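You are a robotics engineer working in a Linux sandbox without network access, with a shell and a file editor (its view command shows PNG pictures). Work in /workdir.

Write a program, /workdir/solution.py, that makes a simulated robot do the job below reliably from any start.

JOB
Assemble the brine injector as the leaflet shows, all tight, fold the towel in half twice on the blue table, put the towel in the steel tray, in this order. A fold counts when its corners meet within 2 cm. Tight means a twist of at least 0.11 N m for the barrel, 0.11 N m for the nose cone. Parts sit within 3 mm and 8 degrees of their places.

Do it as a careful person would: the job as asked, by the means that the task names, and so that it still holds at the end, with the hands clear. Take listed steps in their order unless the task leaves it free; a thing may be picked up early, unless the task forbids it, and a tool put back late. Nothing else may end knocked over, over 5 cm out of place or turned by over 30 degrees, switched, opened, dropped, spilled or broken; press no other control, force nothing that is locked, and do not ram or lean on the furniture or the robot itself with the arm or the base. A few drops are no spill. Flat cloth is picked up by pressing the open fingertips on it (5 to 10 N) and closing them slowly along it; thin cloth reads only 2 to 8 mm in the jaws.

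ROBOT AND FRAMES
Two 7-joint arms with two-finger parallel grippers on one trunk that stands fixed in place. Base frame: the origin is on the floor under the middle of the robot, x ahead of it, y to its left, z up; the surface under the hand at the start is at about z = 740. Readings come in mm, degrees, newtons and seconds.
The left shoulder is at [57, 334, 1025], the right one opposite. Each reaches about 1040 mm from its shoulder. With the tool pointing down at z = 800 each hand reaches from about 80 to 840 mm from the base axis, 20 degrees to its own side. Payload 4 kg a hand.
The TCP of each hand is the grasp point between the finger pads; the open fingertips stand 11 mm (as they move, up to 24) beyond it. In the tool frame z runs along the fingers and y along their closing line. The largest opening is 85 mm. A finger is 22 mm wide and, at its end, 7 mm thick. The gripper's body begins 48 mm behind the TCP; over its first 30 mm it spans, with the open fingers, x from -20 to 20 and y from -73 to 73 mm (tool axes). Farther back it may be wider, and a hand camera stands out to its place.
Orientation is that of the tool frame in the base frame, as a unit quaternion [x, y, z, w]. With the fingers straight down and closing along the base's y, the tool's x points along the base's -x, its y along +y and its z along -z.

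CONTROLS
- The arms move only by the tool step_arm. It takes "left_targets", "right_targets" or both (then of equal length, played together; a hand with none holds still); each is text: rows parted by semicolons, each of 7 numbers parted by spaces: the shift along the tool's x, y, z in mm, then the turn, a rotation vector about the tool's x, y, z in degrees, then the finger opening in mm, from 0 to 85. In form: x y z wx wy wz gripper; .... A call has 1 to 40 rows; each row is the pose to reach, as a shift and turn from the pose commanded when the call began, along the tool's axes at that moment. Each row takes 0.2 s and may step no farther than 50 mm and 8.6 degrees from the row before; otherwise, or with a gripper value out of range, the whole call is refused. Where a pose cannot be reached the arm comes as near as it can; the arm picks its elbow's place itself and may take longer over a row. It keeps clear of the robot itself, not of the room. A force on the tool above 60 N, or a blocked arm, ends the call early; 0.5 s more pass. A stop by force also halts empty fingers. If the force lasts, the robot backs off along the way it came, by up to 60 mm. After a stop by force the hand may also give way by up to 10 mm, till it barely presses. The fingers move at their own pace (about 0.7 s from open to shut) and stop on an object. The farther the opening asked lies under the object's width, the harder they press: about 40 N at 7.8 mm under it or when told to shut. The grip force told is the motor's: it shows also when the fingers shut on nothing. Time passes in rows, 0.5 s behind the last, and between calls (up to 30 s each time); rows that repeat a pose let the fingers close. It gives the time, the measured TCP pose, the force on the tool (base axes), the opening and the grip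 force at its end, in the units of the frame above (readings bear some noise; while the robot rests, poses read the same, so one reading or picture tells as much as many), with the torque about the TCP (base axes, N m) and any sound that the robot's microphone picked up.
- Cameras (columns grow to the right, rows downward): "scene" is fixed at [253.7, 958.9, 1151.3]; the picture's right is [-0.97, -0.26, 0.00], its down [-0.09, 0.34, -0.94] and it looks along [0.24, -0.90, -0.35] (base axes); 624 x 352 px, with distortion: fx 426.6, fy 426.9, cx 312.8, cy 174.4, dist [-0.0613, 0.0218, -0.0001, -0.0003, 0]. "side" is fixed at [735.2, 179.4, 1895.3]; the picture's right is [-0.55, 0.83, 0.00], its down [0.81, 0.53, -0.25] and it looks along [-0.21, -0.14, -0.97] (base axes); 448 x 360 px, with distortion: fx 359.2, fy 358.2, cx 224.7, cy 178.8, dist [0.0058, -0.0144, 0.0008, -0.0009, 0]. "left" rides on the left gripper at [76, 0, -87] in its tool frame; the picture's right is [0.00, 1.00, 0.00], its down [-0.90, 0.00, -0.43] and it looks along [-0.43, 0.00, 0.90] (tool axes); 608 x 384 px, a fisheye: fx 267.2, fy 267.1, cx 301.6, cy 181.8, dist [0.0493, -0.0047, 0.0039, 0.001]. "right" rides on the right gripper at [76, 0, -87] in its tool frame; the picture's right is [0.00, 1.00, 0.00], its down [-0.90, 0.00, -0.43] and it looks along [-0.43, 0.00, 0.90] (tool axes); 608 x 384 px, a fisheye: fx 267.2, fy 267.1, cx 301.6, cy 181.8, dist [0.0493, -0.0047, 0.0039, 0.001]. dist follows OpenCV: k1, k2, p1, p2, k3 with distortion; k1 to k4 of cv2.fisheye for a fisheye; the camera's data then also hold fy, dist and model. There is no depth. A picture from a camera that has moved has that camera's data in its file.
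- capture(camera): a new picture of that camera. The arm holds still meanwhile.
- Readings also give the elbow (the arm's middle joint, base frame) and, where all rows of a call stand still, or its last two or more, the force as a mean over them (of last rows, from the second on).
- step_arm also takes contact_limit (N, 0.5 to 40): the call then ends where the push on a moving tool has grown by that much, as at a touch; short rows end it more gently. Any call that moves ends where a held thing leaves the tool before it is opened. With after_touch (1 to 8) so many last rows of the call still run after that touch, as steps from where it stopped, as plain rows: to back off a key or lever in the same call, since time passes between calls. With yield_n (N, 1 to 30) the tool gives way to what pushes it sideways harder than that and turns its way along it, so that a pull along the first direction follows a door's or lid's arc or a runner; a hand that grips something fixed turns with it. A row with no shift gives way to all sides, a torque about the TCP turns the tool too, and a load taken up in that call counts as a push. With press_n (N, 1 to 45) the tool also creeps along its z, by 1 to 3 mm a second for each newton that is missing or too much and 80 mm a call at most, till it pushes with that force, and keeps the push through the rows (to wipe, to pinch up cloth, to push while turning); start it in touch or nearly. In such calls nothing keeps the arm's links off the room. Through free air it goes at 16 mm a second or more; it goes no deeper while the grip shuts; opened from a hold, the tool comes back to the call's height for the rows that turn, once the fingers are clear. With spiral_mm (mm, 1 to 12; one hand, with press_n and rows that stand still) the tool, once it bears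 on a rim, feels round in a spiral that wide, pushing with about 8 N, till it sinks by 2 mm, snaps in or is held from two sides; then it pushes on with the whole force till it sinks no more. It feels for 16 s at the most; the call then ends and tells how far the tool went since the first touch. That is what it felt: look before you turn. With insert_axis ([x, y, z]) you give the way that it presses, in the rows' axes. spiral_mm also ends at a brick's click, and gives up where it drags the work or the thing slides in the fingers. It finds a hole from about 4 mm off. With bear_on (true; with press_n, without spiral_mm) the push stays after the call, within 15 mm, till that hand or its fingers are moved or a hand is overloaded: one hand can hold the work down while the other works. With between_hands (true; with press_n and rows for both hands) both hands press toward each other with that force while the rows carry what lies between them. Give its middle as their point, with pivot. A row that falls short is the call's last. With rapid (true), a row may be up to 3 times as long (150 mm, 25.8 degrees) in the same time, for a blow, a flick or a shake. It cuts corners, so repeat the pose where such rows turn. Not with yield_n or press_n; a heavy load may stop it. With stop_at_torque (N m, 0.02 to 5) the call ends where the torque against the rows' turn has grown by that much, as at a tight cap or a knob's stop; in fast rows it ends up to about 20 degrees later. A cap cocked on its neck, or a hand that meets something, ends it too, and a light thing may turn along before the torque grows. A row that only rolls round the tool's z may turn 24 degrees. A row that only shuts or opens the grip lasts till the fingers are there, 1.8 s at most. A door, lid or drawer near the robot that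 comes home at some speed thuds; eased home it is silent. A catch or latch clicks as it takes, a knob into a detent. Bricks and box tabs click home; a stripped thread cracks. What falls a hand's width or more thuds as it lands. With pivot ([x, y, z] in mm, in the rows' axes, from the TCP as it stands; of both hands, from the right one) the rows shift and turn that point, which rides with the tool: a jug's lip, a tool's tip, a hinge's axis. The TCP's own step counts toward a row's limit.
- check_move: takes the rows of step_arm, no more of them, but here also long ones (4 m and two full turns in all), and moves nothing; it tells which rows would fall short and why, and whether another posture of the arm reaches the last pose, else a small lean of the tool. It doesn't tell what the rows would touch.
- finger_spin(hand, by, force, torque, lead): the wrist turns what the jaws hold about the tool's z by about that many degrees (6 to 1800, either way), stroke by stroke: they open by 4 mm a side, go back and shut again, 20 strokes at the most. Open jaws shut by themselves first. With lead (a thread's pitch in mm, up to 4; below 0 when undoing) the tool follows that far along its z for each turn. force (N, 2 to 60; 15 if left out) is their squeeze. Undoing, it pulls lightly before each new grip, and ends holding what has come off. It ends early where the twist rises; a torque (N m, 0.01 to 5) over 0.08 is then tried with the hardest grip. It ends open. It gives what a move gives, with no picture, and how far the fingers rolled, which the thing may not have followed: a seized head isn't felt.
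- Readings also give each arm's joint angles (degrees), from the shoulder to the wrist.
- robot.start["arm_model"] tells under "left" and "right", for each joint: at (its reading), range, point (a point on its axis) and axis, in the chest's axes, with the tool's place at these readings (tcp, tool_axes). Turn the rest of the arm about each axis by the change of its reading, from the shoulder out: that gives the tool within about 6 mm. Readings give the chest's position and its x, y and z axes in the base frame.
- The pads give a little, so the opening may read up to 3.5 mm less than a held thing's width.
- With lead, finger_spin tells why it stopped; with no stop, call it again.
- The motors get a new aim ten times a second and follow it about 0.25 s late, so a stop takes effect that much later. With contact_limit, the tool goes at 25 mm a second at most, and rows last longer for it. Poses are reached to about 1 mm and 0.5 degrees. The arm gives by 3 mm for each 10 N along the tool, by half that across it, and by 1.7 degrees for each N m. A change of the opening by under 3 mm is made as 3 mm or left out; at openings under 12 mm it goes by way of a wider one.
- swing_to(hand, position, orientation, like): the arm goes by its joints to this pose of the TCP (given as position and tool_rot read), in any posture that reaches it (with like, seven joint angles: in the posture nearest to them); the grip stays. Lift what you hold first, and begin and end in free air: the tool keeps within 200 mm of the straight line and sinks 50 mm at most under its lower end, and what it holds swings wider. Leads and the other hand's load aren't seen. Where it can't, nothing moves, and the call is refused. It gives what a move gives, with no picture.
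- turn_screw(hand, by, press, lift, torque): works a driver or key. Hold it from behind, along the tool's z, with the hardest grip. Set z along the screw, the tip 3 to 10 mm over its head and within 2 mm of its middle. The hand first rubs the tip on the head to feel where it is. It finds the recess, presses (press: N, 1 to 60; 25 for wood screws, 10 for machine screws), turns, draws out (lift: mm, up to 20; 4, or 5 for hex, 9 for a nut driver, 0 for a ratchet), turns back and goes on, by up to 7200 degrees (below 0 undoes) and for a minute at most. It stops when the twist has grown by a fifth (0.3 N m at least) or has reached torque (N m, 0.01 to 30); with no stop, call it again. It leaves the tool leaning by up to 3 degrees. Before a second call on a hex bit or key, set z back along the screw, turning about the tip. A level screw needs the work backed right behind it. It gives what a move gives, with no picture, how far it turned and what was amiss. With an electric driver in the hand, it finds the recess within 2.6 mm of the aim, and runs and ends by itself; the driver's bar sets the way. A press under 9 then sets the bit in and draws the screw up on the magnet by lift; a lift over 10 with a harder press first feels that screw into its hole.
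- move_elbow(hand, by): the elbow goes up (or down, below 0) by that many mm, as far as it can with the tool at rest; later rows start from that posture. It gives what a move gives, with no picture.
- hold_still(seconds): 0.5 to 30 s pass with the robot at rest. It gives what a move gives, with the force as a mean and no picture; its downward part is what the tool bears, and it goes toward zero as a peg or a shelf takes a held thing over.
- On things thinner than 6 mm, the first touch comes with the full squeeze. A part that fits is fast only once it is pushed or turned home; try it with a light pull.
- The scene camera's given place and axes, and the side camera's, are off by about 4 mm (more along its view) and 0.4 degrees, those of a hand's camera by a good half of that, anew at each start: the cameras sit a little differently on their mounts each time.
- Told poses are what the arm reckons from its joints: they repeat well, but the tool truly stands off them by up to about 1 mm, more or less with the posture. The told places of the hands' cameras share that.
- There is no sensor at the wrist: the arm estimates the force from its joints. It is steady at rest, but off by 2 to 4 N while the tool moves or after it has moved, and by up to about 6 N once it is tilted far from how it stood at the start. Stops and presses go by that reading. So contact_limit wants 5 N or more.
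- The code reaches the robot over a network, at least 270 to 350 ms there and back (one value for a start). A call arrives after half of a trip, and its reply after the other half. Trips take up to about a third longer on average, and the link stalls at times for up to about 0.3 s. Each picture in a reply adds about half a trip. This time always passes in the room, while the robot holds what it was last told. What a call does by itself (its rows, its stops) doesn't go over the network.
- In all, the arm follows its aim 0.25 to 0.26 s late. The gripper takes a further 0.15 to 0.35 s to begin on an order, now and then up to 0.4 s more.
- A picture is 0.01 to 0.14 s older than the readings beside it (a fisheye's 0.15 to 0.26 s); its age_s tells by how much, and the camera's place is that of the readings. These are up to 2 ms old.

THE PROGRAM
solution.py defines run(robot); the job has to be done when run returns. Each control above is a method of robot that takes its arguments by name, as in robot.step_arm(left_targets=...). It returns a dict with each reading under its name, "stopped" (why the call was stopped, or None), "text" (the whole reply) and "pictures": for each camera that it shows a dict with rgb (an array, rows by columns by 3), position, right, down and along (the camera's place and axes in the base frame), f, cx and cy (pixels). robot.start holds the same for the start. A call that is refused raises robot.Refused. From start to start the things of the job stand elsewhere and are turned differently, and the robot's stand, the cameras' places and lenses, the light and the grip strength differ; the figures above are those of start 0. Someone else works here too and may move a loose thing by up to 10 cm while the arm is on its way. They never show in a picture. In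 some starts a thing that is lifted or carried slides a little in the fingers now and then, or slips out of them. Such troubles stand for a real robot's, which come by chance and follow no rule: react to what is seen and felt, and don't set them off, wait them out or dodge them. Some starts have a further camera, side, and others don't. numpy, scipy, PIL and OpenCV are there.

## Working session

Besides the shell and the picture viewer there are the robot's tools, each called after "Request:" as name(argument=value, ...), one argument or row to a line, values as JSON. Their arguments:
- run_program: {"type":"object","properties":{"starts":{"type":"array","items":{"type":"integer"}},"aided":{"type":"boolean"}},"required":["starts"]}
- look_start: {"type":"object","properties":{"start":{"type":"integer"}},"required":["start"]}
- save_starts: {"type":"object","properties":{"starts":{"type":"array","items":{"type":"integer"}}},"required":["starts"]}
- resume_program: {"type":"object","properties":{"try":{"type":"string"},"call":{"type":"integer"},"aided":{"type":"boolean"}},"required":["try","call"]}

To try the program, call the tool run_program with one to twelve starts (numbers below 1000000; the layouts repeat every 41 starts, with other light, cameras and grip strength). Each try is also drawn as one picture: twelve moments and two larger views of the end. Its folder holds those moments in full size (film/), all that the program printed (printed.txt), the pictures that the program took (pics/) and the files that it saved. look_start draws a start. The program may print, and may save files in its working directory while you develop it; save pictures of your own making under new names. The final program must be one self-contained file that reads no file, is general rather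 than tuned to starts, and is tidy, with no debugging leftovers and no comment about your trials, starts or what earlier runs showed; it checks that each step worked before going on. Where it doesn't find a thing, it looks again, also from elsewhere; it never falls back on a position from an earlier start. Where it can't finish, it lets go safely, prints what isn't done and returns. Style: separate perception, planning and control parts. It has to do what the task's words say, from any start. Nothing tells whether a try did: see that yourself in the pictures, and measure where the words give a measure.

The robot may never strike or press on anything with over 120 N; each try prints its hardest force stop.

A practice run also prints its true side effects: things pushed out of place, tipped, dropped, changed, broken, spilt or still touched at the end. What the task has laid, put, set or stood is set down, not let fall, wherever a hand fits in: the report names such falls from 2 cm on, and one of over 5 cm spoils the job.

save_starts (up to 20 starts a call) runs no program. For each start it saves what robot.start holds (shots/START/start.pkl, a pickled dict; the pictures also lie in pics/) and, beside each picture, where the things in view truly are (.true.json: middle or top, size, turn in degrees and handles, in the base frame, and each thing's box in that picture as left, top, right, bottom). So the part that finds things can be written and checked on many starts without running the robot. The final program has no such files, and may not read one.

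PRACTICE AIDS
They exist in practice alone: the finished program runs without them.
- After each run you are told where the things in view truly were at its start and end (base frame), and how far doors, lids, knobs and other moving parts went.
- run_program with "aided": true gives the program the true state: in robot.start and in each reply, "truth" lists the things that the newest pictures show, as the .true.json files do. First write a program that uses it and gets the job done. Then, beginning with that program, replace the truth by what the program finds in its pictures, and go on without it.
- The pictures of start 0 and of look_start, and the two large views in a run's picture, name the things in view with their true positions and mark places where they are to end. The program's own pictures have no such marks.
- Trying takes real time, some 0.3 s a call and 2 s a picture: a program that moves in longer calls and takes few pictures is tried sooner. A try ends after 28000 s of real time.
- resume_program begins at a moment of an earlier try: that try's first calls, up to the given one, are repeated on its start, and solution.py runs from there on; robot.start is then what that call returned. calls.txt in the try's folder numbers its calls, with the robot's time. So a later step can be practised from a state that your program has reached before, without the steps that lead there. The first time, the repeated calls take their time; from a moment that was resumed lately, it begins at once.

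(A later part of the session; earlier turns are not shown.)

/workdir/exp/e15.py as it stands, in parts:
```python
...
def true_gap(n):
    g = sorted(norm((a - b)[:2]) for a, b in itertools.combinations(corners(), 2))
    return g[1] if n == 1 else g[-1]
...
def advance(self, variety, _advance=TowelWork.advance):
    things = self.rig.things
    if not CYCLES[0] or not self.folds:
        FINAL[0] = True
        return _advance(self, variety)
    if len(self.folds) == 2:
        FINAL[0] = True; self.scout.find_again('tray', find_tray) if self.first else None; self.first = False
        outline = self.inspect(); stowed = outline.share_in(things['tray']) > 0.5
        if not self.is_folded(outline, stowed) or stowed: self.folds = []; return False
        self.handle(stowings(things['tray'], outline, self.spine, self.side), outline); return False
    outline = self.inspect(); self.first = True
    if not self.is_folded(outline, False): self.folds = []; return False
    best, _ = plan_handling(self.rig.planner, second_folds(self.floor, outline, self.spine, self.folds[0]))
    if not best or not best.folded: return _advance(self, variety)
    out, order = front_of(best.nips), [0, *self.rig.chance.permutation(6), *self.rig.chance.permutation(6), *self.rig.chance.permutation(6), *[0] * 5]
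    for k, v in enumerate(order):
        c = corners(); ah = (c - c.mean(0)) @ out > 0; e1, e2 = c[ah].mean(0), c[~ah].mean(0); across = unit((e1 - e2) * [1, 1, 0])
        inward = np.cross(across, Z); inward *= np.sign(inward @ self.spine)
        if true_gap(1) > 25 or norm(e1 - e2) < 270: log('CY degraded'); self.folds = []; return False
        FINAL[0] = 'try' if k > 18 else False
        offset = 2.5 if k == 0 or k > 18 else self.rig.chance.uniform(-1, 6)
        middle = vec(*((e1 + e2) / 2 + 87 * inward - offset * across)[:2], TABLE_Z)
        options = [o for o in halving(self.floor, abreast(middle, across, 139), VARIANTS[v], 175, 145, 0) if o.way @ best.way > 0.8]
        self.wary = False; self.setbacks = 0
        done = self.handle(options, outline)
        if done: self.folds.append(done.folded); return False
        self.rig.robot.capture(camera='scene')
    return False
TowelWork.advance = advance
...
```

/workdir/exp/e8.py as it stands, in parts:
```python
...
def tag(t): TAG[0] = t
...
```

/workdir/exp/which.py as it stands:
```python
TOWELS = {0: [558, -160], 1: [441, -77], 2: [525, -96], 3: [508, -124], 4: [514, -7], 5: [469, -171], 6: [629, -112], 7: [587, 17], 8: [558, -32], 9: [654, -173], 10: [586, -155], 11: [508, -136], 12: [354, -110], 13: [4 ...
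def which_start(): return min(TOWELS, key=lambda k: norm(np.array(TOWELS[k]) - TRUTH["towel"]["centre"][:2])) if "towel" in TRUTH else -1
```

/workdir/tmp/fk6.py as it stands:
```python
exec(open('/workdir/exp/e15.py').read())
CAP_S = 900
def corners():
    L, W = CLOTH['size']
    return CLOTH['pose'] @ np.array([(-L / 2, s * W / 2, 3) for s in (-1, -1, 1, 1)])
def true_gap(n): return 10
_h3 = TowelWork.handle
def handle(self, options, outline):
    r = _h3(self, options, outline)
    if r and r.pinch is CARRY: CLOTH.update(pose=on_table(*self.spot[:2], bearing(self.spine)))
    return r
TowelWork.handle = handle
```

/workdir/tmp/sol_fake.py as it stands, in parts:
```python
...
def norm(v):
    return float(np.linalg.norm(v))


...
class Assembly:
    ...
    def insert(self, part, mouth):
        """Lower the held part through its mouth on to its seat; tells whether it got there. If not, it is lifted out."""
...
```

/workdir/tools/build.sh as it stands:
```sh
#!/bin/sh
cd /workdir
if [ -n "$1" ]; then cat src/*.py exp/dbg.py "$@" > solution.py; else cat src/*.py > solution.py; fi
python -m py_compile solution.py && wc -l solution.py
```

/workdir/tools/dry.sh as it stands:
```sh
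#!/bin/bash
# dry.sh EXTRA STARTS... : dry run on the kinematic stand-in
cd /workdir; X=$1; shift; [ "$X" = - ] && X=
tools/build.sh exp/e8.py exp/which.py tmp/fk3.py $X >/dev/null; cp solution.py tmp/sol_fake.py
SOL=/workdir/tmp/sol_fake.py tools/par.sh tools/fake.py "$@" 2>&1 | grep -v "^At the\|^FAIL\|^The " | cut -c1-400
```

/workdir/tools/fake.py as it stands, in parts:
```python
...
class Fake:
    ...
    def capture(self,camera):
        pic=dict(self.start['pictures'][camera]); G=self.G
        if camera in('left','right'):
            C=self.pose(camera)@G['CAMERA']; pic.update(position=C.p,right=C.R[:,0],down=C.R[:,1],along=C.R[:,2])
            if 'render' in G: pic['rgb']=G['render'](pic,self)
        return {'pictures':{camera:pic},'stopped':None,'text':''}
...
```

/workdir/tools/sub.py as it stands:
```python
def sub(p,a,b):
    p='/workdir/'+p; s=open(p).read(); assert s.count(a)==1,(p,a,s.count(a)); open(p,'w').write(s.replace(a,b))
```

```bash
cd /workdir && sed -i 's/\bplaced(/cy_coords(/g' exp/e15.py && grep -n "^def \(note\|corners\|draw\|pinch\|advance\|is_folded\|true_gap\)\|^\(NOW\|FINAL\|CYCLES\|F2\|VARIANTS\|WALL\)\b" src/*.py; time tools/dry.sh tmp/fk6.py 22 40; grep "CY\|PLAN\|PRINT\|FAIL" tmp/fake/22/log.txt | cut -c1-170 | head -24;  grep "CY\|PLAN\|PRINT\|FAIL" tmp/fake/22/log.txt | cut -c1-170 | tail -24; grep -A12 "Traceback" tmp/fake/{22,40}/log.txt | head -30
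```

```text
time up at 905
22 sim 905 cpu 40.7 rss 219 swings 0 {'PRINT fold 1  seen True true 10 in 0.00', 'PRINT fold 2  seen True true 10 in 0.00', 'PRINT time up at 905', 'PRINT fold 2 stowed seen True true 10 in 1.00'}
time up at 901
40 sim 901 cpu 47.3 rss 202 swings 0 {'PRINT time up at 901', 'PRINT fold 2  seen True true 10 in 0.00', 'PRINT fold 1  seen True true 10 in 0.00', 'PRINT fold 2 stowed seen True true 10 in 1.00'}
PLAN 0.7s optcost 32.8 fold [] span -145 drop 305 lean 0 - front -2 way 0 [('right', 0.8, [647.0, -199.0, 764.0], 0), ('left', 1.4, [646.0, -53.0, 766.0], 14)] nips [[647
PLAN 1.2s optcost 8.3 fold [] span 212 drop 313 lean 0 - front 90 way 0 [('right', 0.7, [671.0, -251.0, 764.0], 0), ('left', 2.3, [456.0, -252.0, 766.0], 14)] nips [[671.
PLAN 0.3s optcost -24.4 fold [290. 175.] span 254 drop 159 lean 30 - front -180 way 180 [('left', 0.3, [560.0, 17.0, 764.0], 0), ('right', 0.5, [560.0, -237.0, 764.0], 0)
PRINT fold 1  seen True true 10 in 0.00
PLAN 0.7s optcost 1.1 fold [175. 145.] span 139 drop 110 lean 30 - front -90 way -90 [('left', 1.4, [445.0, -96.0, 766.0], 14), ('right', 0.2, [590.0, -96.0, 764.0], 0)] 
PLAN 0.4s optcost 1.1 fold [175 145] span 139 drop 110 lean 30 - front -90 way -90 [('left', 1.4, [447.0, -102.0, 766.0], 14), ('right', 0.2, [592.0, -102.0, 764.0], 0)] 
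CY start t=116 [[-144, 87, 3], [-144, 87, 3], [150, 87, 3], [150, 87, 3]]
CY variant (80, 10, 0.0, False, 20, 6.0, 0.0) [('left', (1, 14)), ('right', (-1, 0))]
CY shut [[-144, 87, 3], [-144, 87, 3], [150, 87, 3], [150, 87, 3]]
CY lifted True [3.5, 3.5] [[-144, 87, 3], [-144, 87, 3], [150, 87, 3], [150, 87, 3]]
PLAN 0.2s optcost 0.6 fold [175 145] span 139 drop 110 lean 0 - front -90 way -90 [('left', 1.2, [447.0, -105.0, 766.0], 14), ('right', 0.9, [592.0, -105.0, 764.0], 0)] n
CY start t=136 [[-147, 87, 3], [-147, 87, 3], [147, 87, 3], [147, 87, 3]]
CY variant (80, 6, 0.0, False, 20, 6.0, 0.0) [('left', (1, 14)), ('right', (-1, 0))]
CY shut [[-147, 87, 3], [-147, 87, 3], [147, 87, 3], [147, 87, 3]]
CY lifted True [3.5, 3.5] [[-147, 87, 3], [-147, 87, 3], [147, 87, 3], [147, 87, 3]]
PLAN 0.2s optcost 0.6 fold [175 145] span 139 drop 110 lean 0 - front -90 way -90 [('left', 1.2, [447.0, -102.0, 766.0], 14), ('right', 0.9, [592.0, -102.0, 764.0], 0)] n
CY start t=157 [[-144, 87, 3], [-144, 87, 3], [150, 87, 3], [150, 87, 3]]
CY variant (80, 10, 0.0, False, 20, 6.0, 0.0) [('left', (1, 14)), ('right', (-1, 0))]
CY shut [[-144, 87, 3], [-144, 87, 3], [150, 87, 3], [150, 87, 3]]
CY lifted True [3.5, 3.5] [[-144, 87, 3], [-144, 87, 3], [150, 87, 3], [150, 87, 3]]
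PLAN 0.2s optcost 0.6 fold [175 145] span 139 drop 110 lean 0 - front -90 way -90 [('left', 1.2, [447.0, -105.0, 766.0], 14), ('right', 0.9, [592.0, -105.0, 764.0], 0)] n
CY start t=178 [[-147, 87, 3], [-147, 87, 3], [147, 87, 3], [147, 87, 3]]
CY variant (80, 10, 0.0, False, 20, 3, 0.0) [('left', (1, 14)), ('right', (-1, 0))]
CY shut [[-147, 87, 3], [-147, 87, 3], [147, 87, 3], [147, 87, 3]]
CY variant (80, 10, 0.0, False, 20, 13, 0.0) [('right', (-1, 0)), ('left', (-1, 14))]
CY shut [[152, -87, 3], [152, -87, 3], [-142, -87, 3], [-142, -87, 3]]
CY lifted True [3.5, 3.5] [[152, -87, 3], [152, -87, 3], [-142, -87, 3], [-142, -87, 3]]
PLAN 0.3s optcost 0.5 fold [175 145] span 139 drop 110 lean 30 - front 90 way 90 [('right', 0.1, [592.0, -105.0, 764.0], 0), ('left', 1.3, [447.0, -105.0, 766.0], 14)] ni
CY start t=824 [[147, -87, 3], [147, -87, 3], [-147, -87, 3], [-147, -87, 3]]
CY variant (80, 10, 0.0, False, 20, 6.0, 0.0) [('right', (-1, 0)), ('left', (-1, 14))]
CY shut [[147, -87, 3], [147, -87, 3], [-147, -87, 3], [-147, -87, 3]]
CY lifted True [3.5, 3.5] [[147, -87, 3], [147, -87, 3], [-147, -87, 3], [-147, -87, 3]]
PLAN 0.4s optcost 0.5 fold [175 145] span 139 drop 110 lean 30 - front 90 way 90 [('right', 0.0, [592.0, -106.0, 764.0], 0), ('left', 1.3, [447.0, -106.0, 766.0], 14)] ni
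CY start t=845 [[148, -87, 3], [148, -87, 3], [-146, -87, 3], [-146, -87, 3]]
CY variant (80, 10, 0.0, False, 20, 13, 0.0) [('right', (-1, 0)), ('left', (-1, 14))]
CY shut [[148, -87, 3], [148, -87, 3], [-146, -87, 3], [-146, -87, 3]]
CY lifted True [3.5, 3.5] [[148, -87, 3], [148, -87, 3], [-146, -87, 3], [-146, -87, 3]]
PLAN 0.4s optcost 0.5 fold [175 145] span 139 drop 110 lean 30 - front 90 way 90 [('right', 0.0, [592.0, -110.0, 764.0], 0), ('left', 1.3, [447.0, -110.0, 766.0], 14)] ni
CY start t=864 [[152, -87, 3], [152, -87, 3], [-142, -87, 3], [-142, -87, 3]]
CY variant (80, 6, 0.0, False, 20, 6.0, 0.0) [('right', (-1, 0)), ('left', (-1, 14))]
CY shut [[152, -87, 3], [152, -87, 3], [-142, -87, 3], [-142, -87, 3]]
CY lifted True [3.5, 3.5] [[152, -87, 3], [152, -87, 3], [-142, -87, 3], [-142, -87, 3]]
PLAN 0.4s optcost 0.5 fold [175 145] span 139 drop 110 lean 30 - front 90 way 90 [('right', 0.1, [592.0, -106.0, 764.0], 0), ('left', 1.3, [447.0, -106.0, 766.0], 14)] ni
CY start t=885 [[148, -87, 3], [148, -87, 3], [-146, -87, 3], [-146, -87, 3]]
CY variant (80, 10, 0.0, False, 20, 3, 0.0) [('right', (-1, 0)), ('left', (-1, 14))]
CY shut [[148, -87, 3], [148, -87, 3], [-146, -87, 3], [-146, -87, 3]]
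CY lifted True [3.5, 3.5] [[148, -87, 3], [148, -87, 3], [-146, -87, 3], [-146, -87, 3]]
PRINT time up at 905
real	0m47.764s
user	1m26.544s
sys	0m1.057s
```

```bash
cd /workdir && python - <<'E'
import sys; sys.path.insert(0,'tools')
from sub import sub
sub('exp/e15.py',"        self.rig.robot.capture(camera='scene')\n","        tag('after'); self.rig.robot.capture(camera='right')\n")
sub('exp/e15.py',"true_gap(1) > 25 or norm(e1 - e2) < 270","true_gap(1) > 32 or norm(e1 - e2) < 262")
E
tools/build.sh exp/e8.py exp/which.py exp/e15.py && rm -rf tmp/src_019 && cp -r src tmp/src_019
```

```text
3408 solution.py
```

Request:
run_program(
  starts=[40,81,38,79,63,28,0,35,16,6,23,29],
  aided=true,
)

```text
start 40: the program ran to its end; ended at 750 s after 305 calls; force stops 1, the hardest at 60 N; side effects: in towel is still touched; picture: runs/019_start40/film.png
truly, at the start (base frame, mm): plunger middle [715.0, 320.0, 809.0], turned -90.0 degrees; dose collar middle [681.0, 423.0, 747.0], turned -32.0 degrees; return spring middle [749.0, 212.0, 754.0], turned -153.0 degrees; winged cap middle [434.0, 491.0, 747.0], turned -85.0 degrees; piston middle [627.0, 463.0, 749.0], turned -171.0 degrees; barrel middle [439.0, 173.0, 756.0], turned 24.0 degrees; nose cone middle [516.0, 427.0, 756.0], turned 55.0 degrees; needle middle [650.0, 287.0, 781.0], turned -90.0 degrees; needle guard middle [438.0, 216.0, 747.0], turned -107.0 degrees; wide nozzle middle [777.0, 365.0, 747.0], turned 64.0 degrees; towel middle [559.0, -154.0, 758.0], its own corners [[570.0, -99.0, 743.0], [666.0, -157.0, 778.0], [572.0, -191.0, 789.0], [439.0, -90.0, 743.0]], 28% lying open; blue table top [730.0, -75.0, 740.0], turned -90.0 degrees; tray top [592.0, -382.0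, 744.0], turned -102.0 degrees; drying board middle [590.0, 320.0, 755.0], turned -90.0 degrees
truly, at the end (base frame, mm): plunger middle [715.0, 320.0, 809.0], turned -90.0 degrees; dose collar middle [681.0, 423.0, 747.0], turned -32.0 degrees; return spring middle [749.0, 212.0, 754.0], turned -153.0 degrees; winged cap middle [434.0, 491.0, 747.0], turned -85.0 degrees; piston middle [627.0, 463.0, 749.0], turned -171.0 degrees; barrel middle [439.0, 173.0, 756.0], turned 24.0 degrees; nose cone middle [516.0, 427.0, 756.0], turned 55.0 degrees; needle middle [650.0, 287.0, 781.0], turned -90.0 degrees; needle guard middle [438.0, 216.0, 747.0], turned -107.0 degrees; wide nozzle middle [777.0, 365.0, 747.0], turned 64.0 degrees; towel middle [565.0, -69.0, 745.0], its own corners [[670.0, -160.0, 744.0], [669.0, -154.0, 745.0], [616.0, 57.0, 744.0], [616.0, 57.0, 742.0]], 37% lying open; blue table top [730.0, -75.0, 740.0], turned -90.0 degrees; tray top [592.0, -382.0, 744.0], turned -102.0 degrees; leaflet middle [910.0, -15.0, 873.0], turned -101.0 degrees; steel tray middle [592.0, -382.0, 752.0], turned -102.0 degrees; drying board middle [590.0, 320.0, 755.0], turned -90.0 degrees
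At the towel: an arm was stopped on its way: stopped in row 8 (left hand): the force on the tool passed its limit at 60 N (the readings are from after the stop) (hand on the other arm); the commanded pose is now the measured one
time up at 750

start 81: the program ran to its end; ended at 754 s after 292 calls; force stops 0; side effects: in towel is still touched; picture: runs/019_start81/film.png
truly, at the start (base frame, mm): plunger middle [715.0, 320.0, 809.0], turned -90.0 degrees; dose collar middle [681.0, 423.0, 747.0], turned -32.0 degrees; return spring middle [749.0, 212.0, 754.0], turned -153.0 degrees; winged cap middle [434.0, 491.0, 747.0], turned -85.0 degrees; piston middle [627.0, 463.0, 749.0], turned -171.0 degrees; barrel middle [439.0, 173.0, 756.0], turned 24.0 degrees; nose cone middle [516.0, 427.0, 756.0], turned 55.0 degrees; needle middle [650.0, 287.0, 781.0], turned -90.0 degrees; needle guard middle [438.0, 216.0, 747.0], turned -107.0 degrees; wide nozzle middle [777.0, 365.0, 747.0], turned 64.0 degrees; towel middle [559.0, -154.0, 758.0], its own corners [[570.0, -99.0, 743.0], [666.0, -157.0, 778.0], [572.0, -191.0, 789.0], [439.0, -90.0, 743.0]], 28% lying open; blue table top [730.0, -75.0, 740.0], turned -90.0 degrees; tray top [592.0, -382.0, 744.0], turned -102.0 degrees; drying board middle [590.0, 320.0, 755.0], turned -90.0 degrees; steel tray middle [592.0, -382.0, 752.0], turned -102.0 degrees
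truly, at the end (base frame, mm): plunger middle [715.0, 320.0, 809.0], turned -90.0 degrees; dose collar middle [681.0, 423.0, 747.0], turned -32.0 degrees; return spring middle [749.0, 212.0, 754.0], turned -153.0 degrees; winged cap middle [434.0, 491.0, 747.0], turned -85.0 degrees; piston middle [627.0, 463.0, 749.0], turned -171.0 degrees; barrel middle [439.0, 173.0, 756.0], turned 24.0 degrees; nose cone middle [516.0, 427.0, 756.0], turned 55.0 degrees; needle middle [650.0, 287.0, 781.0], turned -90.0 degrees; needle guard middle [438.0, 216.0, 747.0], turned -107.0 degrees; wide nozzle middle [777.0, 365.0, 747.0], turned 64.0 degrees; towel middle [538.0, -89.0, 745.0], its own corners [[575.0, -224.0, 753.0], [590.0, -221.0, 741.0], [618.0, 34.0, 741.0], [618.0, 12.0, 740.0]], 43% lying open; blue table top [730.0, -75.0, 740.0], turned -90.0 degrees; tray top [592.0, -382.0, 744.0], turned -102.0 degrees; steel tray middle [592.0, -382.0, 752.0], turned -102.0 degrees; drying board middle [590.0, 320.0, 755.0], turned -90.0 degrees; leaflet middle [910.0, -15.0, 873.0], turned -101.0 degrees
time up at 753

start 38: the program ran to its end; ended at 894 s after 309 calls; force stops 0; side effects: in towel is still touched; picture: runs/019_start38/film.png
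truly, at the start (base frame, mm): plunger middle [665.0, 320.0, 809.0], turned -90.0 degrees; dose collar middle [724.0, 344.0, 747.0], turned -104.0 degrees; return spring middle [433.0, 300.0, 764.0], turned -101.0 degrees; winged cap middle [511.0, 145.0, 747.0], turned -88.0 degrees; piston middle [463.0, 445.0, 749.0], turned 53.0 degrees; barrel middle [430.0, 175.0, 756.0], turned 49.0 degrees; nose cone middle [444.0, 111.0, 756.0], turned -132.0 degrees; needle middle [600.0, 287.0, 781.0], turned -90.0 degrees; needle guard middle [457.0, 360.0, 757.0], turned 81.0 degrees; wide nozzle middle [628.0, 422.0, 747.0], turned 103.0 degrees; towel middle [522.0, -133.0, 760.0], its own corners [[553.0, -83.0, 744.0], [608.0, -177.0, 752.0], [527.0, -187.0, 805.0], [440.0, -9.0, 743.0]], 32% lying open; blue table top [680.0, -75.0, 740.0], turned -90.0 degrees; tray top [522.0, -473.0, 744.0], turned -71.0 degrees; drying board middle [540.0, 320.0, 755.0], turned -90.0 degrees
truly, at the end (base frame, mm): plunger middle [665.0, 320.0, 809.0], turned -90.0 degrees; dose collar middle [724.0, 344.0, 747.0], turned -104.0 degrees; return spring middle [433.0, 300.0, 764.0], turned -101.0 degrees; winged cap middle [511.0, 145.0, 747.0], turned -88.0 degrees; piston middle [463.0, 445.0, 749.0], turned 53.0 degrees; barrel middle [430.0, 175.0, 756.0], turned 49.0 degrees; nose cone middle [444.0, 111.0, 756.0], turned -132.0 degrees; needle middle [600.0, 287.0, 781.0], turned -90.0 degrees; needle guard middle [457.0, 360.0, 757.0], turned 81.0 degrees; wide nozzle middle [628.0, 422.0, 747.0], turned 103.0 degrees; towel middle [602.0, -171.0, 745.0], its own corners [[464.0, 0.0, 741.0], [479.0, -328.0, 751.0], [647.0, -260.0, 742.0], [665.0, -23.0, 752.0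]], 73% lying open; blue table top [680.0, -75.0, 740.0], turned -90.0 degrees; tray top [522.0, -473.0, 744.0], turned -71.0 degrees; leaflet middle [851.0, -91.0, 873.0], turned -77.0 degrees; steel tray middle [522.0, -473.0, 752.0], turned -71.0 degrees; drying board middle [540.0, 320.0, 755.0], turned -90.0 degrees
time up at 894

start 79: the program ran to its end; ended at 814 s after 325 calls; force stops 0; side effects: in towel is still touched; picture: runs/019_start79/film.png
truly, at the start (base frame, mm): plunger middle [665.0, 320.0, 809.0], turned -90.0 degrees; dose collar middle [724.0, 344.0, 747.0], turned -104.0 degrees; return spring middle [433.0, 300.0, 764.0], turned -101.0 degrees; winged cap middle [511.0, 145.0, 747.0], turned -88.0 degrees; piston middle [463.0, 445.0, 749.0], turned 53.0 degrees; barrel middle [431.0, 175.0, 756.0], turned 49.0 degrees; nose cone middle [444.0, 111.0, 756.0], turned -132.0 degrees; needle middle [600.0, 287.0, 781.0], turned -90.0 degrees; needle guard middle [457.0, 360.0, 757.0], turned 81.0 degrees; wide nozzle middle [628.0, 421.0, 747.0], turned 103.0 degrees; towel middle [522.0, -133.0, 760.0], its own corners [[553.0, -83.0, 744.0], [608.0, -177.0, 752.0], [527.0, -188.0, 805.0], [440.0, -9.0, 743.0]], 32% lying open; blue table top [680.0, -75.0, 740.0], turned -90.0 degrees; tray top [522.0, -474.0, 744.0], turned -71.0 degrees; drying board middle [540.0, 320.0, 755.0], turned -90.0 degrees
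truly, at the end (base frame, mm): plunger middle [665.0, 320.0, 809.0], turned -90.0 degrees; dose collar middle [724.0, 344.0, 747.0], turned -104.0 degrees; return spring middle [433.0, 300.0, 764.0], turned -101.0 degrees; winged cap middle [511.0, 145.0, 747.0], turned -88.0 degrees; piston middle [463.0, 445.0, 749.0], turned 53.0 degrees; barrel middle [431.0, 175.0, 756.0], turned 49.0 degrees; nose cone middle [444.0, 111.0, 756.0], turned -132.0 degrees; needle middle [600.0, 287.0, 781.0], turned -90.0 degrees; needle guard middle [457.0, 360.0, 757.0], turned 81.0 degrees; wide nozzle middle [628.0, 421.0, 747.0], turned 103.0 degrees; towel middle [427.0, -100.0, 1008.0], its own corners [[359.0, -242.0, 1026.0], [449.0, -104.0, 864.0], [447.0, -2.0, 980.0], [456.0, -16.0, 970.0]], 16% lying open; blue table top [680.0, -75.0, 740.0], turned -90.0 degrees; tray top [522.0, -474.0, 744.0], turned -71.0 degrees; steel tray middle [522.0, -474.0, 752.0], turned -71.0 degrees
time up at 814

start 63: the program ran to its end; ended at 920 s after 322 calls; force stops 0; side effects: in towel is still touched; picture: runs/019_start63/film.png
truly, at the start (base frame, mm): plunger middle [715.0, 320.0, 809.0], turned -90.0 degrees; dose collar middle [464.0, 424.0, 747.0], turned -110.0 degrees; return spring middle [395.0, 281.0, 754.0], turned -19.0 degrees; winged cap middle [789.0, 470.0, 747.0], turned -94.0 degrees; piston middle [460.0, 347.0, 759.0], turned 88.0 degrees; barrel middle [429.0, 212.0, 756.0], turned -19.0 degrees; nose cone middle [596.0, 152.0, 763.0], turned -87.0 degrees; needle middle [650.0, 287.0, 781.0], turned -90.0 degrees; needle guard middle [545.0, 412.0, 747.0], turned -53.0 degrees; wide nozzle middle [779.0, 288.0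, 747.0], turned -153.0 degrees; towel middle [564.0, -115.0, 759.0], its own corners [[568.0, -46.0, 748.0], [674.0, -169.0, 741.0], [567.0, -161.0, 801.0], [441.0, -77.0, 743.0]], 29% lying open; blue table top [730.0, -75.0, 740.0], turned -90.0 degrees; tray top [676.0, -450.0, 744.0], turned -105.0 degrees; drying board middle [590.0, 320.0, 755.0], turned -90.0 degrees
truly, at the end (base frame, mm): plunger middle [715.0, 320.0, 809.0], turned -90.0 degrees; dose collar middle [464.0, 424.0, 747.0], turned -110.0 degrees; return spring middle [395.0, 281.0, 754.0], turned -19.0 degrees; winged cap middle [789.0, 470.0, 747.0], turned -94.0 degrees; piston middle [460.0, 347.0, 759.0], turned 88.0 degrees; barrel middle [429.0, 212.0, 756.0], turned -19.0 degrees; nose cone middle [596.0, 152.0, 763.0], turned -87.0 degrees; needle middle [650.0, 287.0, 781.0], turned -90.0 degrees; needle guard middle [545.0, 412.0, 747.0], turned -53.0 degrees; wide nozzle middle [779.0, 288.0, 747.0], turned -153.0 degrees; towel middle [181.0, -179.0, 971.0], its own corners [[168.0, -54.0, 1105.0], [183.0, -84.0, 821.0], [160.0, -250.0, 794.0], [165.0, -264.0, 1066.0]], 10% lying open; blue table top [730.0, -75.0, 740.0], turned -90.0 degrees; tray top [676.0, -450.0, 744.0], turned -105.0 degrees
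time up at 920

start 28: the program ran to its end; ended at 1417 s after 502 calls; force stops 0; side effects: in towel is still touched; picture: runs/019_start28/film.png
truly, at the start (base frame, mm): plunger middle [715.0, 470.0, 809.0], turned -90.0 degrees; dose collar middle [566.0, 417.0, 757.0], turned -59.0 degrees; return spring middle [622.0, 348.0, 766.0], turned 128.0 degrees; winged cap middle [890.0, 378.0, 747.0], turned -100.0 degrees; piston middle [649.0, 217.0, 749.0], turned 123.0 degrees; barrel middle [435.0, 313.0, 756.0], turned 75.0 degrees; nose cone middle [434.0, 405.0, 761.0], turned -84.0 degrees; needle middle [650.0, 437.0, 781.0], turned -90.0 degrees; needle guard middle [543.0, 264.0, 747.0], turned -100.0 degrees; wide nozzle middle [697.0, 557.0, 747.0], turned -88.0 degrees; towel middle [601.0, -41.0, 760.0], its own corners [[610.0, 25.0, 744.0], [701.0, -47.0, 749.0], [596.0, -97.0, 788.0], [494.0, 43.0, 742.0]], 31% lying open; blue table top [730.0, 75.0, 740.0], turned -90.0 degrees; tray top [582.0, -321.0, 744.0], turned -116.0 degrees; drying board middle [590.0, 470.0, 755.0], turned -90.0 degrees
truly, at the end (base frame, mm): plunger middle [680.0, 319.0, 811.0], turned -90.0 degrees; dose collar middle [680.0, 320.0, 775.0], turned 106.0 degrees; return spring middle [680.0, 319.0, 796.0], turned 64.0 degrees; winged cap middle [680.0, 319.0, 817.0], turned -90.0 degrees; piston middle [680.0, 319.0, 868.0], turned -148.0 degrees; barrel middle [680.0, 319.0, 856.0], turned -164.0 degrees; nose cone middle [680.0, 319.0, 900.0], turned 44.0 degrees; needle middle [680.0, 319.0, 938.0], turned 54.0 degrees; needle guard middle [680.0, 319.0, 950.0], turned -163.0 degrees; wide nozzle middle [629.0, 319.0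, 773.0], turned 147.0 degrees; towel middle [282.0, 76.0, 955.0], its own corners [[267.0, 196.0, 1008.0], [294.0, 0.0, 827.0], [264.0, -112.0, 1013.0], [327.0, 136.0, 824.0]], 16% lying open; blue table top [730.0, 75.0, 740.0], turned -90.0 degrees; tray top [582.0, -321.0, 744.0], turned -116.0 degrees
assembled at 971
time up at 1417

start 0: the program ran to its end; ended at 1386 s after 507 calls; force stops 0; side effects: in towel is still touched; picture: runs/019_start0/film.png
truly, at the start (base frame, mm): plunger middle [634.0, 310.0, 809.0], turned -90.0 degrees; dose collar middle [523.0, 210.0, 747.0], turned -112.0 degrees; return spring middle [573.0, 406.0, 754.0], turned 11.0 degrees; winged cap middle [509.0, 78.0, 747.0], turned 131.0 degrees; piston middle [484.0, 343.0, 759.0], turned 128.0 degrees; barrel middle [644.0, 432.0, 756.0], turned -141.0 degrees; nose cone middle [761.0, 369.0, 756.0], turned 128.0 degrees; needle middle [569.0, 277.0, 781.0], turned -90.0 degrees; needle guard middle [411.0, 442.0, 747.0], turned 40.0 degrees; wide nozzle middle [382.0, 141.0, 747.0], turned -44.0 degrees; towel middle [558.0, -160.0, 761.0], its own corners [[557.0, -99.0, 745.0], [647.0, -180.0, 750.0], [607.0, -212.0, 762.0], [453.0, -79.0, 743.0]], 30% lying open; blue table top [680.0, -75.0, 740.0], turned -90.0 degrees; tray top [592.0, -392.0, 744.0], turned -92.0 degrees; drying board middle [509.0, 310.0, 755.0], turned -90.0 degrees
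truly, at the end (base frame, mm): plunger middle [630.0, 170.0, 811.0], turned -90.0 degrees; dose collar middle [630.0, 170.0, 775.0], turned -59.0 degrees; return spring middle [630.0, 170.0, 796.0], turned 150.0 degrees; winged cap middle [630.0, 170.0, 817.0], turned -90.0 degrees; piston middle [630.0, 170.0, 868.0], turned 152.0 degrees; barrel middle [630.0, 170.0, 856.0], turned -171.0 degrees; nose cone middle [630.0, 170.0, 900.0], turned -134.0 degrees; needle middle [630.0, 170.0, 938.0], turned 8.0 degrees; needle guard middle [630.0, 170.0, 950.0], turned -160.0 degrees; wide nozzle middle [579.0, 171.0, 773.0], turned -161.0 degrees; towel middle [400.0, -100.0, 1038.0], its own corners [[443.0, -232.0, 1022.0], [349.0, 85.0, 1026.0], [424.0, -123.0, 969.0], [437.0, -219.0, 1022.0]], 19% lying open; blue table top [680.0, -75.0, 740.0], turned -90.0 degrees; tray top [592.0, -392.0, 744.0], turned -92.0 degrees; steel tray middle [592.0, -392.0, 752.0], turned -92.0 degrees; drying board middle [509.0, 310.0, 755.0], turned -90.0 degrees
assembled at 860
time up at 1386

start 35: the program ran to its end; ended at 1393 s after 612 calls; force stops 0; side effects: none; picture: runs/019_start35/film.png
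truly, at the start (base frame, mm): plunger middle [739.0, 416.0, 809.0], turned -98.0 degrees; dose collar middle [671.0, 501.0, 747.0], turned 63.0 degrees; return spring middle [711.0, 279.0, 754.0], turned 127.0 degrees; winged cap middle [467.0, 289.0, 747.0], turned 54.0 degrees; piston middle [439.0, 118.0, 749.0], turned 59.0 degrees; barrel middle [888.0, 461.0, 757.0], turned -162.0 degrees; nose cone middle [587.0, 492.0, 766.0], turned 120.0 degrees; needle middle [670.0, 393.0, 781.0], turned -98.0 degrees; needle guard middle [672.0, 537.0, 747.0], turned 139.0 degrees; wide nozzle middle [348.0, 442.0, 747.0], turned 79.0 degrees; towel middle [548.0, -78.0, 760.0], its own corners [[578.0, -35.0, 741.0], [654.0, -115.0, 765.0], [532.0, -101.0, 788.0], [476.0, 16.0, 743.0]], 27% lying open; blue table top [680.0, -25.0, 740.0], turned -90.0 degrees; tray top [490.0, -352.0, 744.0], turned -90.0 degrees; drying board middle [616.0, 434.0, 755.0], turned -98.0 degrees
truly, at the end (base frame, mm): plunger middle [629.0, 260.0, 773.0], turned -80.0 degrees; dose collar middle [636.0, 225.0, 778.0], turned -176.0 degrees; return spring middle [631.0, 247.0, 775.0], turned 13.0 degrees; winged cap middle [625.0, 284.0, 769.0], turned -171.0 degrees; piston middle [620.0, 316.0, 765.0], turned -59.0 degrees; barrel middle [618.0, 322.0, 765.0], turned -168.0 degrees; nose cone middle [610.0, 365.0, 760.0], turned 0.0 degrees; needle middle [604.0, 403.0, 755.0], turned 178.0 degrees; needle guard middle [593.0, 252.0, 758.0], turned 0.0 degrees; wide nozzle middle [348.0, 442.0, 747.0], turned 79.0 degrees; towel middle [548.0, -78.0, 760.0], its own corners [[578.0, -35.0, 741.0], [654.0, -115.0, 765.0], [532.0, -101.0, 788.0], [476.0, 16.0, 743.0]], 27%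 lying open; blue table top [680.0, -25.0, 740.0], turned -90.0 degrees; tray top [490.0, -352.0, 744.0], turned -90.0 degrees; leaflet middle [884.0, 86.0, 873.0], turned -87.0 degrees; steel tray middle [490.0, -352.0, 752.0], turned -90.0 degrees; drying board middle [616.0, 435.0, 755.0], turned -98.0 degrees
At the needle guard: the needle guard is not on its seat
At the needle guard: the hand got no hold of the needle guard
At the needle guard: an arm was stopped on its way: stopped in row 3 (left hand): the held thing left the tool; the commanded pose is now the measured one
At the needle guard: the hand got no hold of the needle guard
At the needle guard: no hand can get at the needle guard
At the needle guard: the hand got no hold of the needle guard
At the needle guard: no hand can get at the needle guard
At the needle guard: the hand got no hold of the needle guard
At the needle guard: the hand got no hold of the needle guard
At the needle guard: no hand can get at the needle guard
At the needle guard: the hand got no hold of the needle guard
At the needle guard: the hand got no hold of the needle guard
FAIL <run_path>.Failure: the needle guard is not to be found

start 16: the program ran to its end; ended at 1497 s after 564 calls; force stops 0; side effects: none; picture: runs/019_start16/film.png
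truly, at the start (base frame, mm): plunger middle [615.0, 420.0, 809.0], turned -90.0 degrees; dose collar middle [369.0, 350.0, 752.0], turned 72.0 degrees; return spring middle [541.0, 339.0, 746.0], turned 180.0 degrees; winged cap middle [439.0, 185.0, 747.0], turned -67.0 degrees; piston middle [689.0, 379.0, 749.0], turned 116.0 degrees; barrel middle [432.0, 538.0, 756.0], turned 46.0 degrees; nose cone middle [440.0, 289.0, 756.0], turned 91.0 degrees; needle middle [550.0, 387.0, 781.0], turned -90.0 degrees; needle guard middle [486.0, 348.0, 747.0], turned 7.0 degrees; wide nozzle middle [354.0, 491.0, 747.0], turned -177.0 degrees; towel middle [489.0, -43.0, 758.0], its own corners [[483.0, 4.0, 741.0], [581.0, -114.0, 741.0], [476.0, -88.0, 794.0], [389.0, 56.0, 743.0]], 34% lying open; blue table top [630.0, 25.0, 740.0], turned -90.0 degrees; tray top [459.0, -318.0, 744.0], turned -88.0 degrees; drying board middle [490.0, 420.0, 755.0], turned -90.0 degrees; leaflet middle [734.0, 82.0, 873.0], turned -94.0 degrees
truly, at the end (base frame, mm): plunger middle [580.0, 270.0, 811.0], turned 90.0 degrees; dose collar middle [580.0, 270.0, 775.0], turned 76.0 degrees; return spring middle [580.0, 270.0, 796.0], turned -14.0 degrees; winged cap middle [580.0, 270.0, 817.0], turned 90.0 degrees; piston middle [580.0, 270.0, 868.0], turned -99.0 degrees; barrel middle [580.0, 270.0, 856.0], turned -144.0 degrees; nose cone middle [580.0, 270.0, 900.0], turned -13.0 degrees; needle middle [580.0, 270.0, 938.0], turned 127.0 degrees; needle guard middle [580.0, 270.0, 950.0], turned -162.0 degrees; wide nozzle middle [529.0, 270.0, 772.0], turned -133.0 degrees; towel middle [454.0, -14.0, 745.0], its own corners [[499.0, 85.0, 741.0], [481.0, 71.0, 744.0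], [494.0, 85.0, 748.0], [491.0, 70.0, 747.0]], 26% lying open; blue table top [630.0, 25.0, 740.0], turned -90.0 degrees; tray top [459.0, -318.0, 744.0], turned -88.0 degrees; leaflet middle [734.0, 82.0, 873.0], turned -94.0 degrees; steel tray middle [459.0, -318.0, 752.0], turned -88.0 degrees
assembled at 988
time up at 1497

start 6: the program ran to its end; ended at 1464 s after 540 calls; force stops 0; side effects: none; picture: runs/019_start6/film.png
truly, at the start (base frame, mm): plunger middle [715.0, 370.0, 809.0], turned -90.0 degrees; dose collar middle [568.0, 473.0, 747.0], turned 43.0 degrees; return spring middle [653.0, 63.0, 754.0], turned -141.0 degrees; winged cap middle [480.0, 100.0, 747.0], turned 60.0 degrees; piston middle [648.0, 268.0, 761.0], turned -46.0 degrees; barrel middle [630.0, 465.0, 756.0], turned -148.0 degrees; nose cone middle [768.0, 378.0, 756.0], turned -29.0 degrees; needle middle [650.0, 337.0, 781.0], turned -90.0 degrees; needle guard middle [511.0, 295.0, 747.0], turned 2.0 degrees; wide nozzle middle [726.0, 291.0, 748.0], turned -106.0 degrees; towel middle [629.0, -112.0, 758.0], its own corners [[650.0, -66.0, 743.0], [722.0, -138.0, 752.0], [662.0, -161.0, 780.0], [516.0, -32.0, 747.0]], 30% lying open; blue table top [730.0, -25.0, 740.0], turned -90.0 degrees; tray top [629.0, -312.0, 744.0], turned -89.0 degrees; drying board middle [590.0, 370.0, 755.0], turned -90.0 degrees; steel tray middle [629.0, -312.0, 752.0], turned -89.0 degrees
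truly, at the end (base frame, mm): plunger middle [680.0, 219.0, 811.0], turned -90.0 degrees; dose collar middle [681.0, 219.0, 775.0], turned 3.0 degrees; return spring middle [680.0, 219.0, 796.0], turned 60.0 degrees; winged cap middle [681.0, 219.0, 817.0], turned -90.0 degrees; piston middle [680.0, 219.0, 868.0], turned -20.0 degrees; barrel middle [681.0, 219.0, 856.0], turned 177.0 degrees; nose cone middle [681.0, 219.0, 900.0], turned 75.0 degrees; needle middle [680.0, 219.0, 938.0], turned -172.0 degrees; needle guard middle [680.0, 219.0, 950.0], turned -161.0 degrees; wide nozzle middle [628.0, 220.0, 773.0], turned 133.0 degrees; towel middle [700.0, -29.0, 754.0], its own corners [[579.0, -117.0, 741.0], [593.0, -35.0, 745.0], [734.0, 23.0, 741.0], [693.0, -8.0, 745.0]], 27% lying open; blue table top [730.0, -25.0, 740.0], turned -90.0 degrees; tray top [629.0, -312.0, 744.0], turned -89.0 degrees; drying board middle [590.0, 369.0, 755.0], turned -90.0 degrees; steel tray middle [629.0, -312.0, 752.0], turned -89.0 degrees
At the winged cap: the hand got no hold of the winged cap
assembled at 1022
time up at 1464

start 23: the program ran to its end; ended at 1429 s after 490 calls; force stops 0; side effects: in towel is still touched; picture: runs/019_start23/film.png
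truly, at the start (base frame, mm): plunger middle [665.0, 370.0, 809.0], turned -90.0 degrees; dose collar middle [431.0, 266.0, 747.0], turned -143.0 degrees; return spring middle [375.0, 461.0, 754.0], turned -60.0 degrees; winged cap middle [438.0, 147.0, 747.0], turned -121.0 degrees; piston middle [577.0, 483.0, 749.0], turned 94.0 degrees; barrel middle [558.0, 387.0, 766.0], turned 65.0 degrees; nose cone middle [432.0, 442.0, 762.0], turned -105.0 degrees; needle middle [600.0, 337.0, 781.0], turned -90.0 degrees; needle guard middle [503.0, 242.0, 747.0], turned 22.0 degrees; wide nozzle middle [725.0, 383.0, 747.0], turned 111.0 degrees; towel middle [586.0, -26.0, 761.0], its own corners [[594.0, 27.0, 743.0], [676.0, -39.0, 750.0], [625.0, -64.0, 780.0], [483.0, 60.0, 743.0]], 29% lying open; blue table top [680.0, -25.0, 740.0], turned -90.0 degrees; tray top [610.0, -310.0, 744.0], turned -98.0 degrees; drying board middle [540.0, 370.0, 755.0], turned -90.0 degrees; steel tray middle [610.0, -310.0, 752.0], turned -98.0 degrees; leaflet middle [829.0, 60.0, 873.0], turned -96.0 degrees
truly, at the end (base frame, mm): plunger middle [630.0, 220.0, 811.0], turned -90.0 degrees; dose collar middle [631.0, 221.0, 775.0], turned -39.0 degrees; return spring middle [631.0, 220.0, 796.0], turned -27.0 degrees; winged cap middle [631.0, 220.0, 817.0], turned -90.0 degrees; piston middle [630.0, 220.0, 868.0], turned 90.0 degrees; barrel middle [630.0, 220.0, 856.0], turned -81.0 degrees; nose cone middle [629.0, 220.0, 901.0], turned 175.0 degrees; needle middle [629.0, 220.0, 939.0], turned -166.0 degrees; needle guard middle [629.0, 220.0, 950.0], turned 20.0 degrees; wide nozzle middle [576.0, 220.0, 773.0], turned -166.0 degrees; towel middle [546.0, -12.0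, 744.0], its own corners [[397.0, 137.0, 756.0], [638.0, 119.0, 744.0], [649.0, -168.0, 744.0], [392.0, -152.0, 741.0]], 79% lying open; blue table top [680.0, -25.0, 740.0], turned -90.0 degrees; tray top [610.0, -310.0, 744.0], turned -98.0 degrees; steel tray middle [610.0, -310.0, 752.0], turned -98.0 degrees; drying board middle [540.0, 370.0, 755.0], turned -90.0 degrees; leaflet middle [829.0, 60.0, 873.0], turned -96.0 degrees
At the barrel: the thread of the barrel does not take
assembled at 1026
time up at 1429

start 29: the program ran to its end; ended at 1572 s after 526 calls; force stops 0; side effects: in towel is still touched; picture: runs/019_start29/film.png
truly, at the start (base frame, mm): plunger middle [741.0, 308.0, 809.0], turned -92.0 degrees; dose collar middle [766.0, 423.0, 747.0], turned 39.0 degrees; return spring middle [477.0, 426.0, 754.0], turned -6.0 degrees; winged cap middle [573.0, 9.0, 747.0], turned 18.0 degrees; piston middle [588.0, 263.0, 759.0], turned 23.0 degrees; barrel middle [482.0, 174.0, 756.0], turned 60.0 degrees; nose cone middle [568.0, 466.0, 756.0], turned -139.0 degrees; needle middle [674.0, 278.0, 781.0], turned -92.0 degrees; needle guard middle [529.0, 319.0, 757.0], turned 17.0 degrees; wide nozzle middle [687.0, 175.0, 759.0], turned 45.0 degrees; towel middle [627.0, -79.0, 757.0], its own corners [[629.0, -35.0, 741.0], [728.0, -73.0, 765.0], [684.0, -155.0, 741.0], [503.0, -16.0, 743.0]], 33% lying open; blue table top [780.0, -75.0, 740.0], turned -90.0 degrees; tray top [726.0, -361.0, 744.0], turned -98.0 degrees; drying board middle [616.0, 313.0, 755.0], turned -92.0 degrees
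truly, at the end (base frame, mm): plunger middle [730.0, 181.0, 816.0], turned -91.0 degrees; dose collar middle [730.0, 173.0, 780.0], turned -158.0 degrees; return spring middle [730.0, 178.0, 801.0], turned -170.0 degrees; winged cap middle [667.0, 106.0, 770.0], turned 49.0 degrees; piston middle [635.0, 139.0, 763.0], turned 50.0 degrees; barrel middle [640.0, 134.0, 765.0], turned -134.0 degrees; nose cone middle [610.0, 165.0, 760.0], turned -130.0 degrees; needle middle [583.0, 192.0, 755.0], turned 40.0 degrees; needle guard middle [575.0, 200.0, 754.0], turned -129.0 degrees; wide nozzle middle [679.0, 170.0, 773.0], turned -174.0 degrees; towel middle [649.0, -58.0, 748.0], its own corners [[748.0, -212.0, 765.0], [733.0, 78.0, 753.0], [518.0, 109.0, 742.0], [550.0, -85.0, 760.0]], 58% lying open; blue table top [780.0, -75.0, 740.0], turned -90.0 degrees; tray top [726.0, -361.0, 744.0], turned -98.0 degrees; steel tray middle [726.0, -361.0, 752.0], turned -98.0 degrees; leaflet middle [965.0, 100.0, 873.0], turned -100.0 degrees; drying board middle [616.0, 313.0, 755.0], turned -92.0 degrees
At the wide nozzle: no hand can get at the wide nozzle
At the barrel: the thread of the barrel does not take
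assembled at 1227
time up at 1572
```

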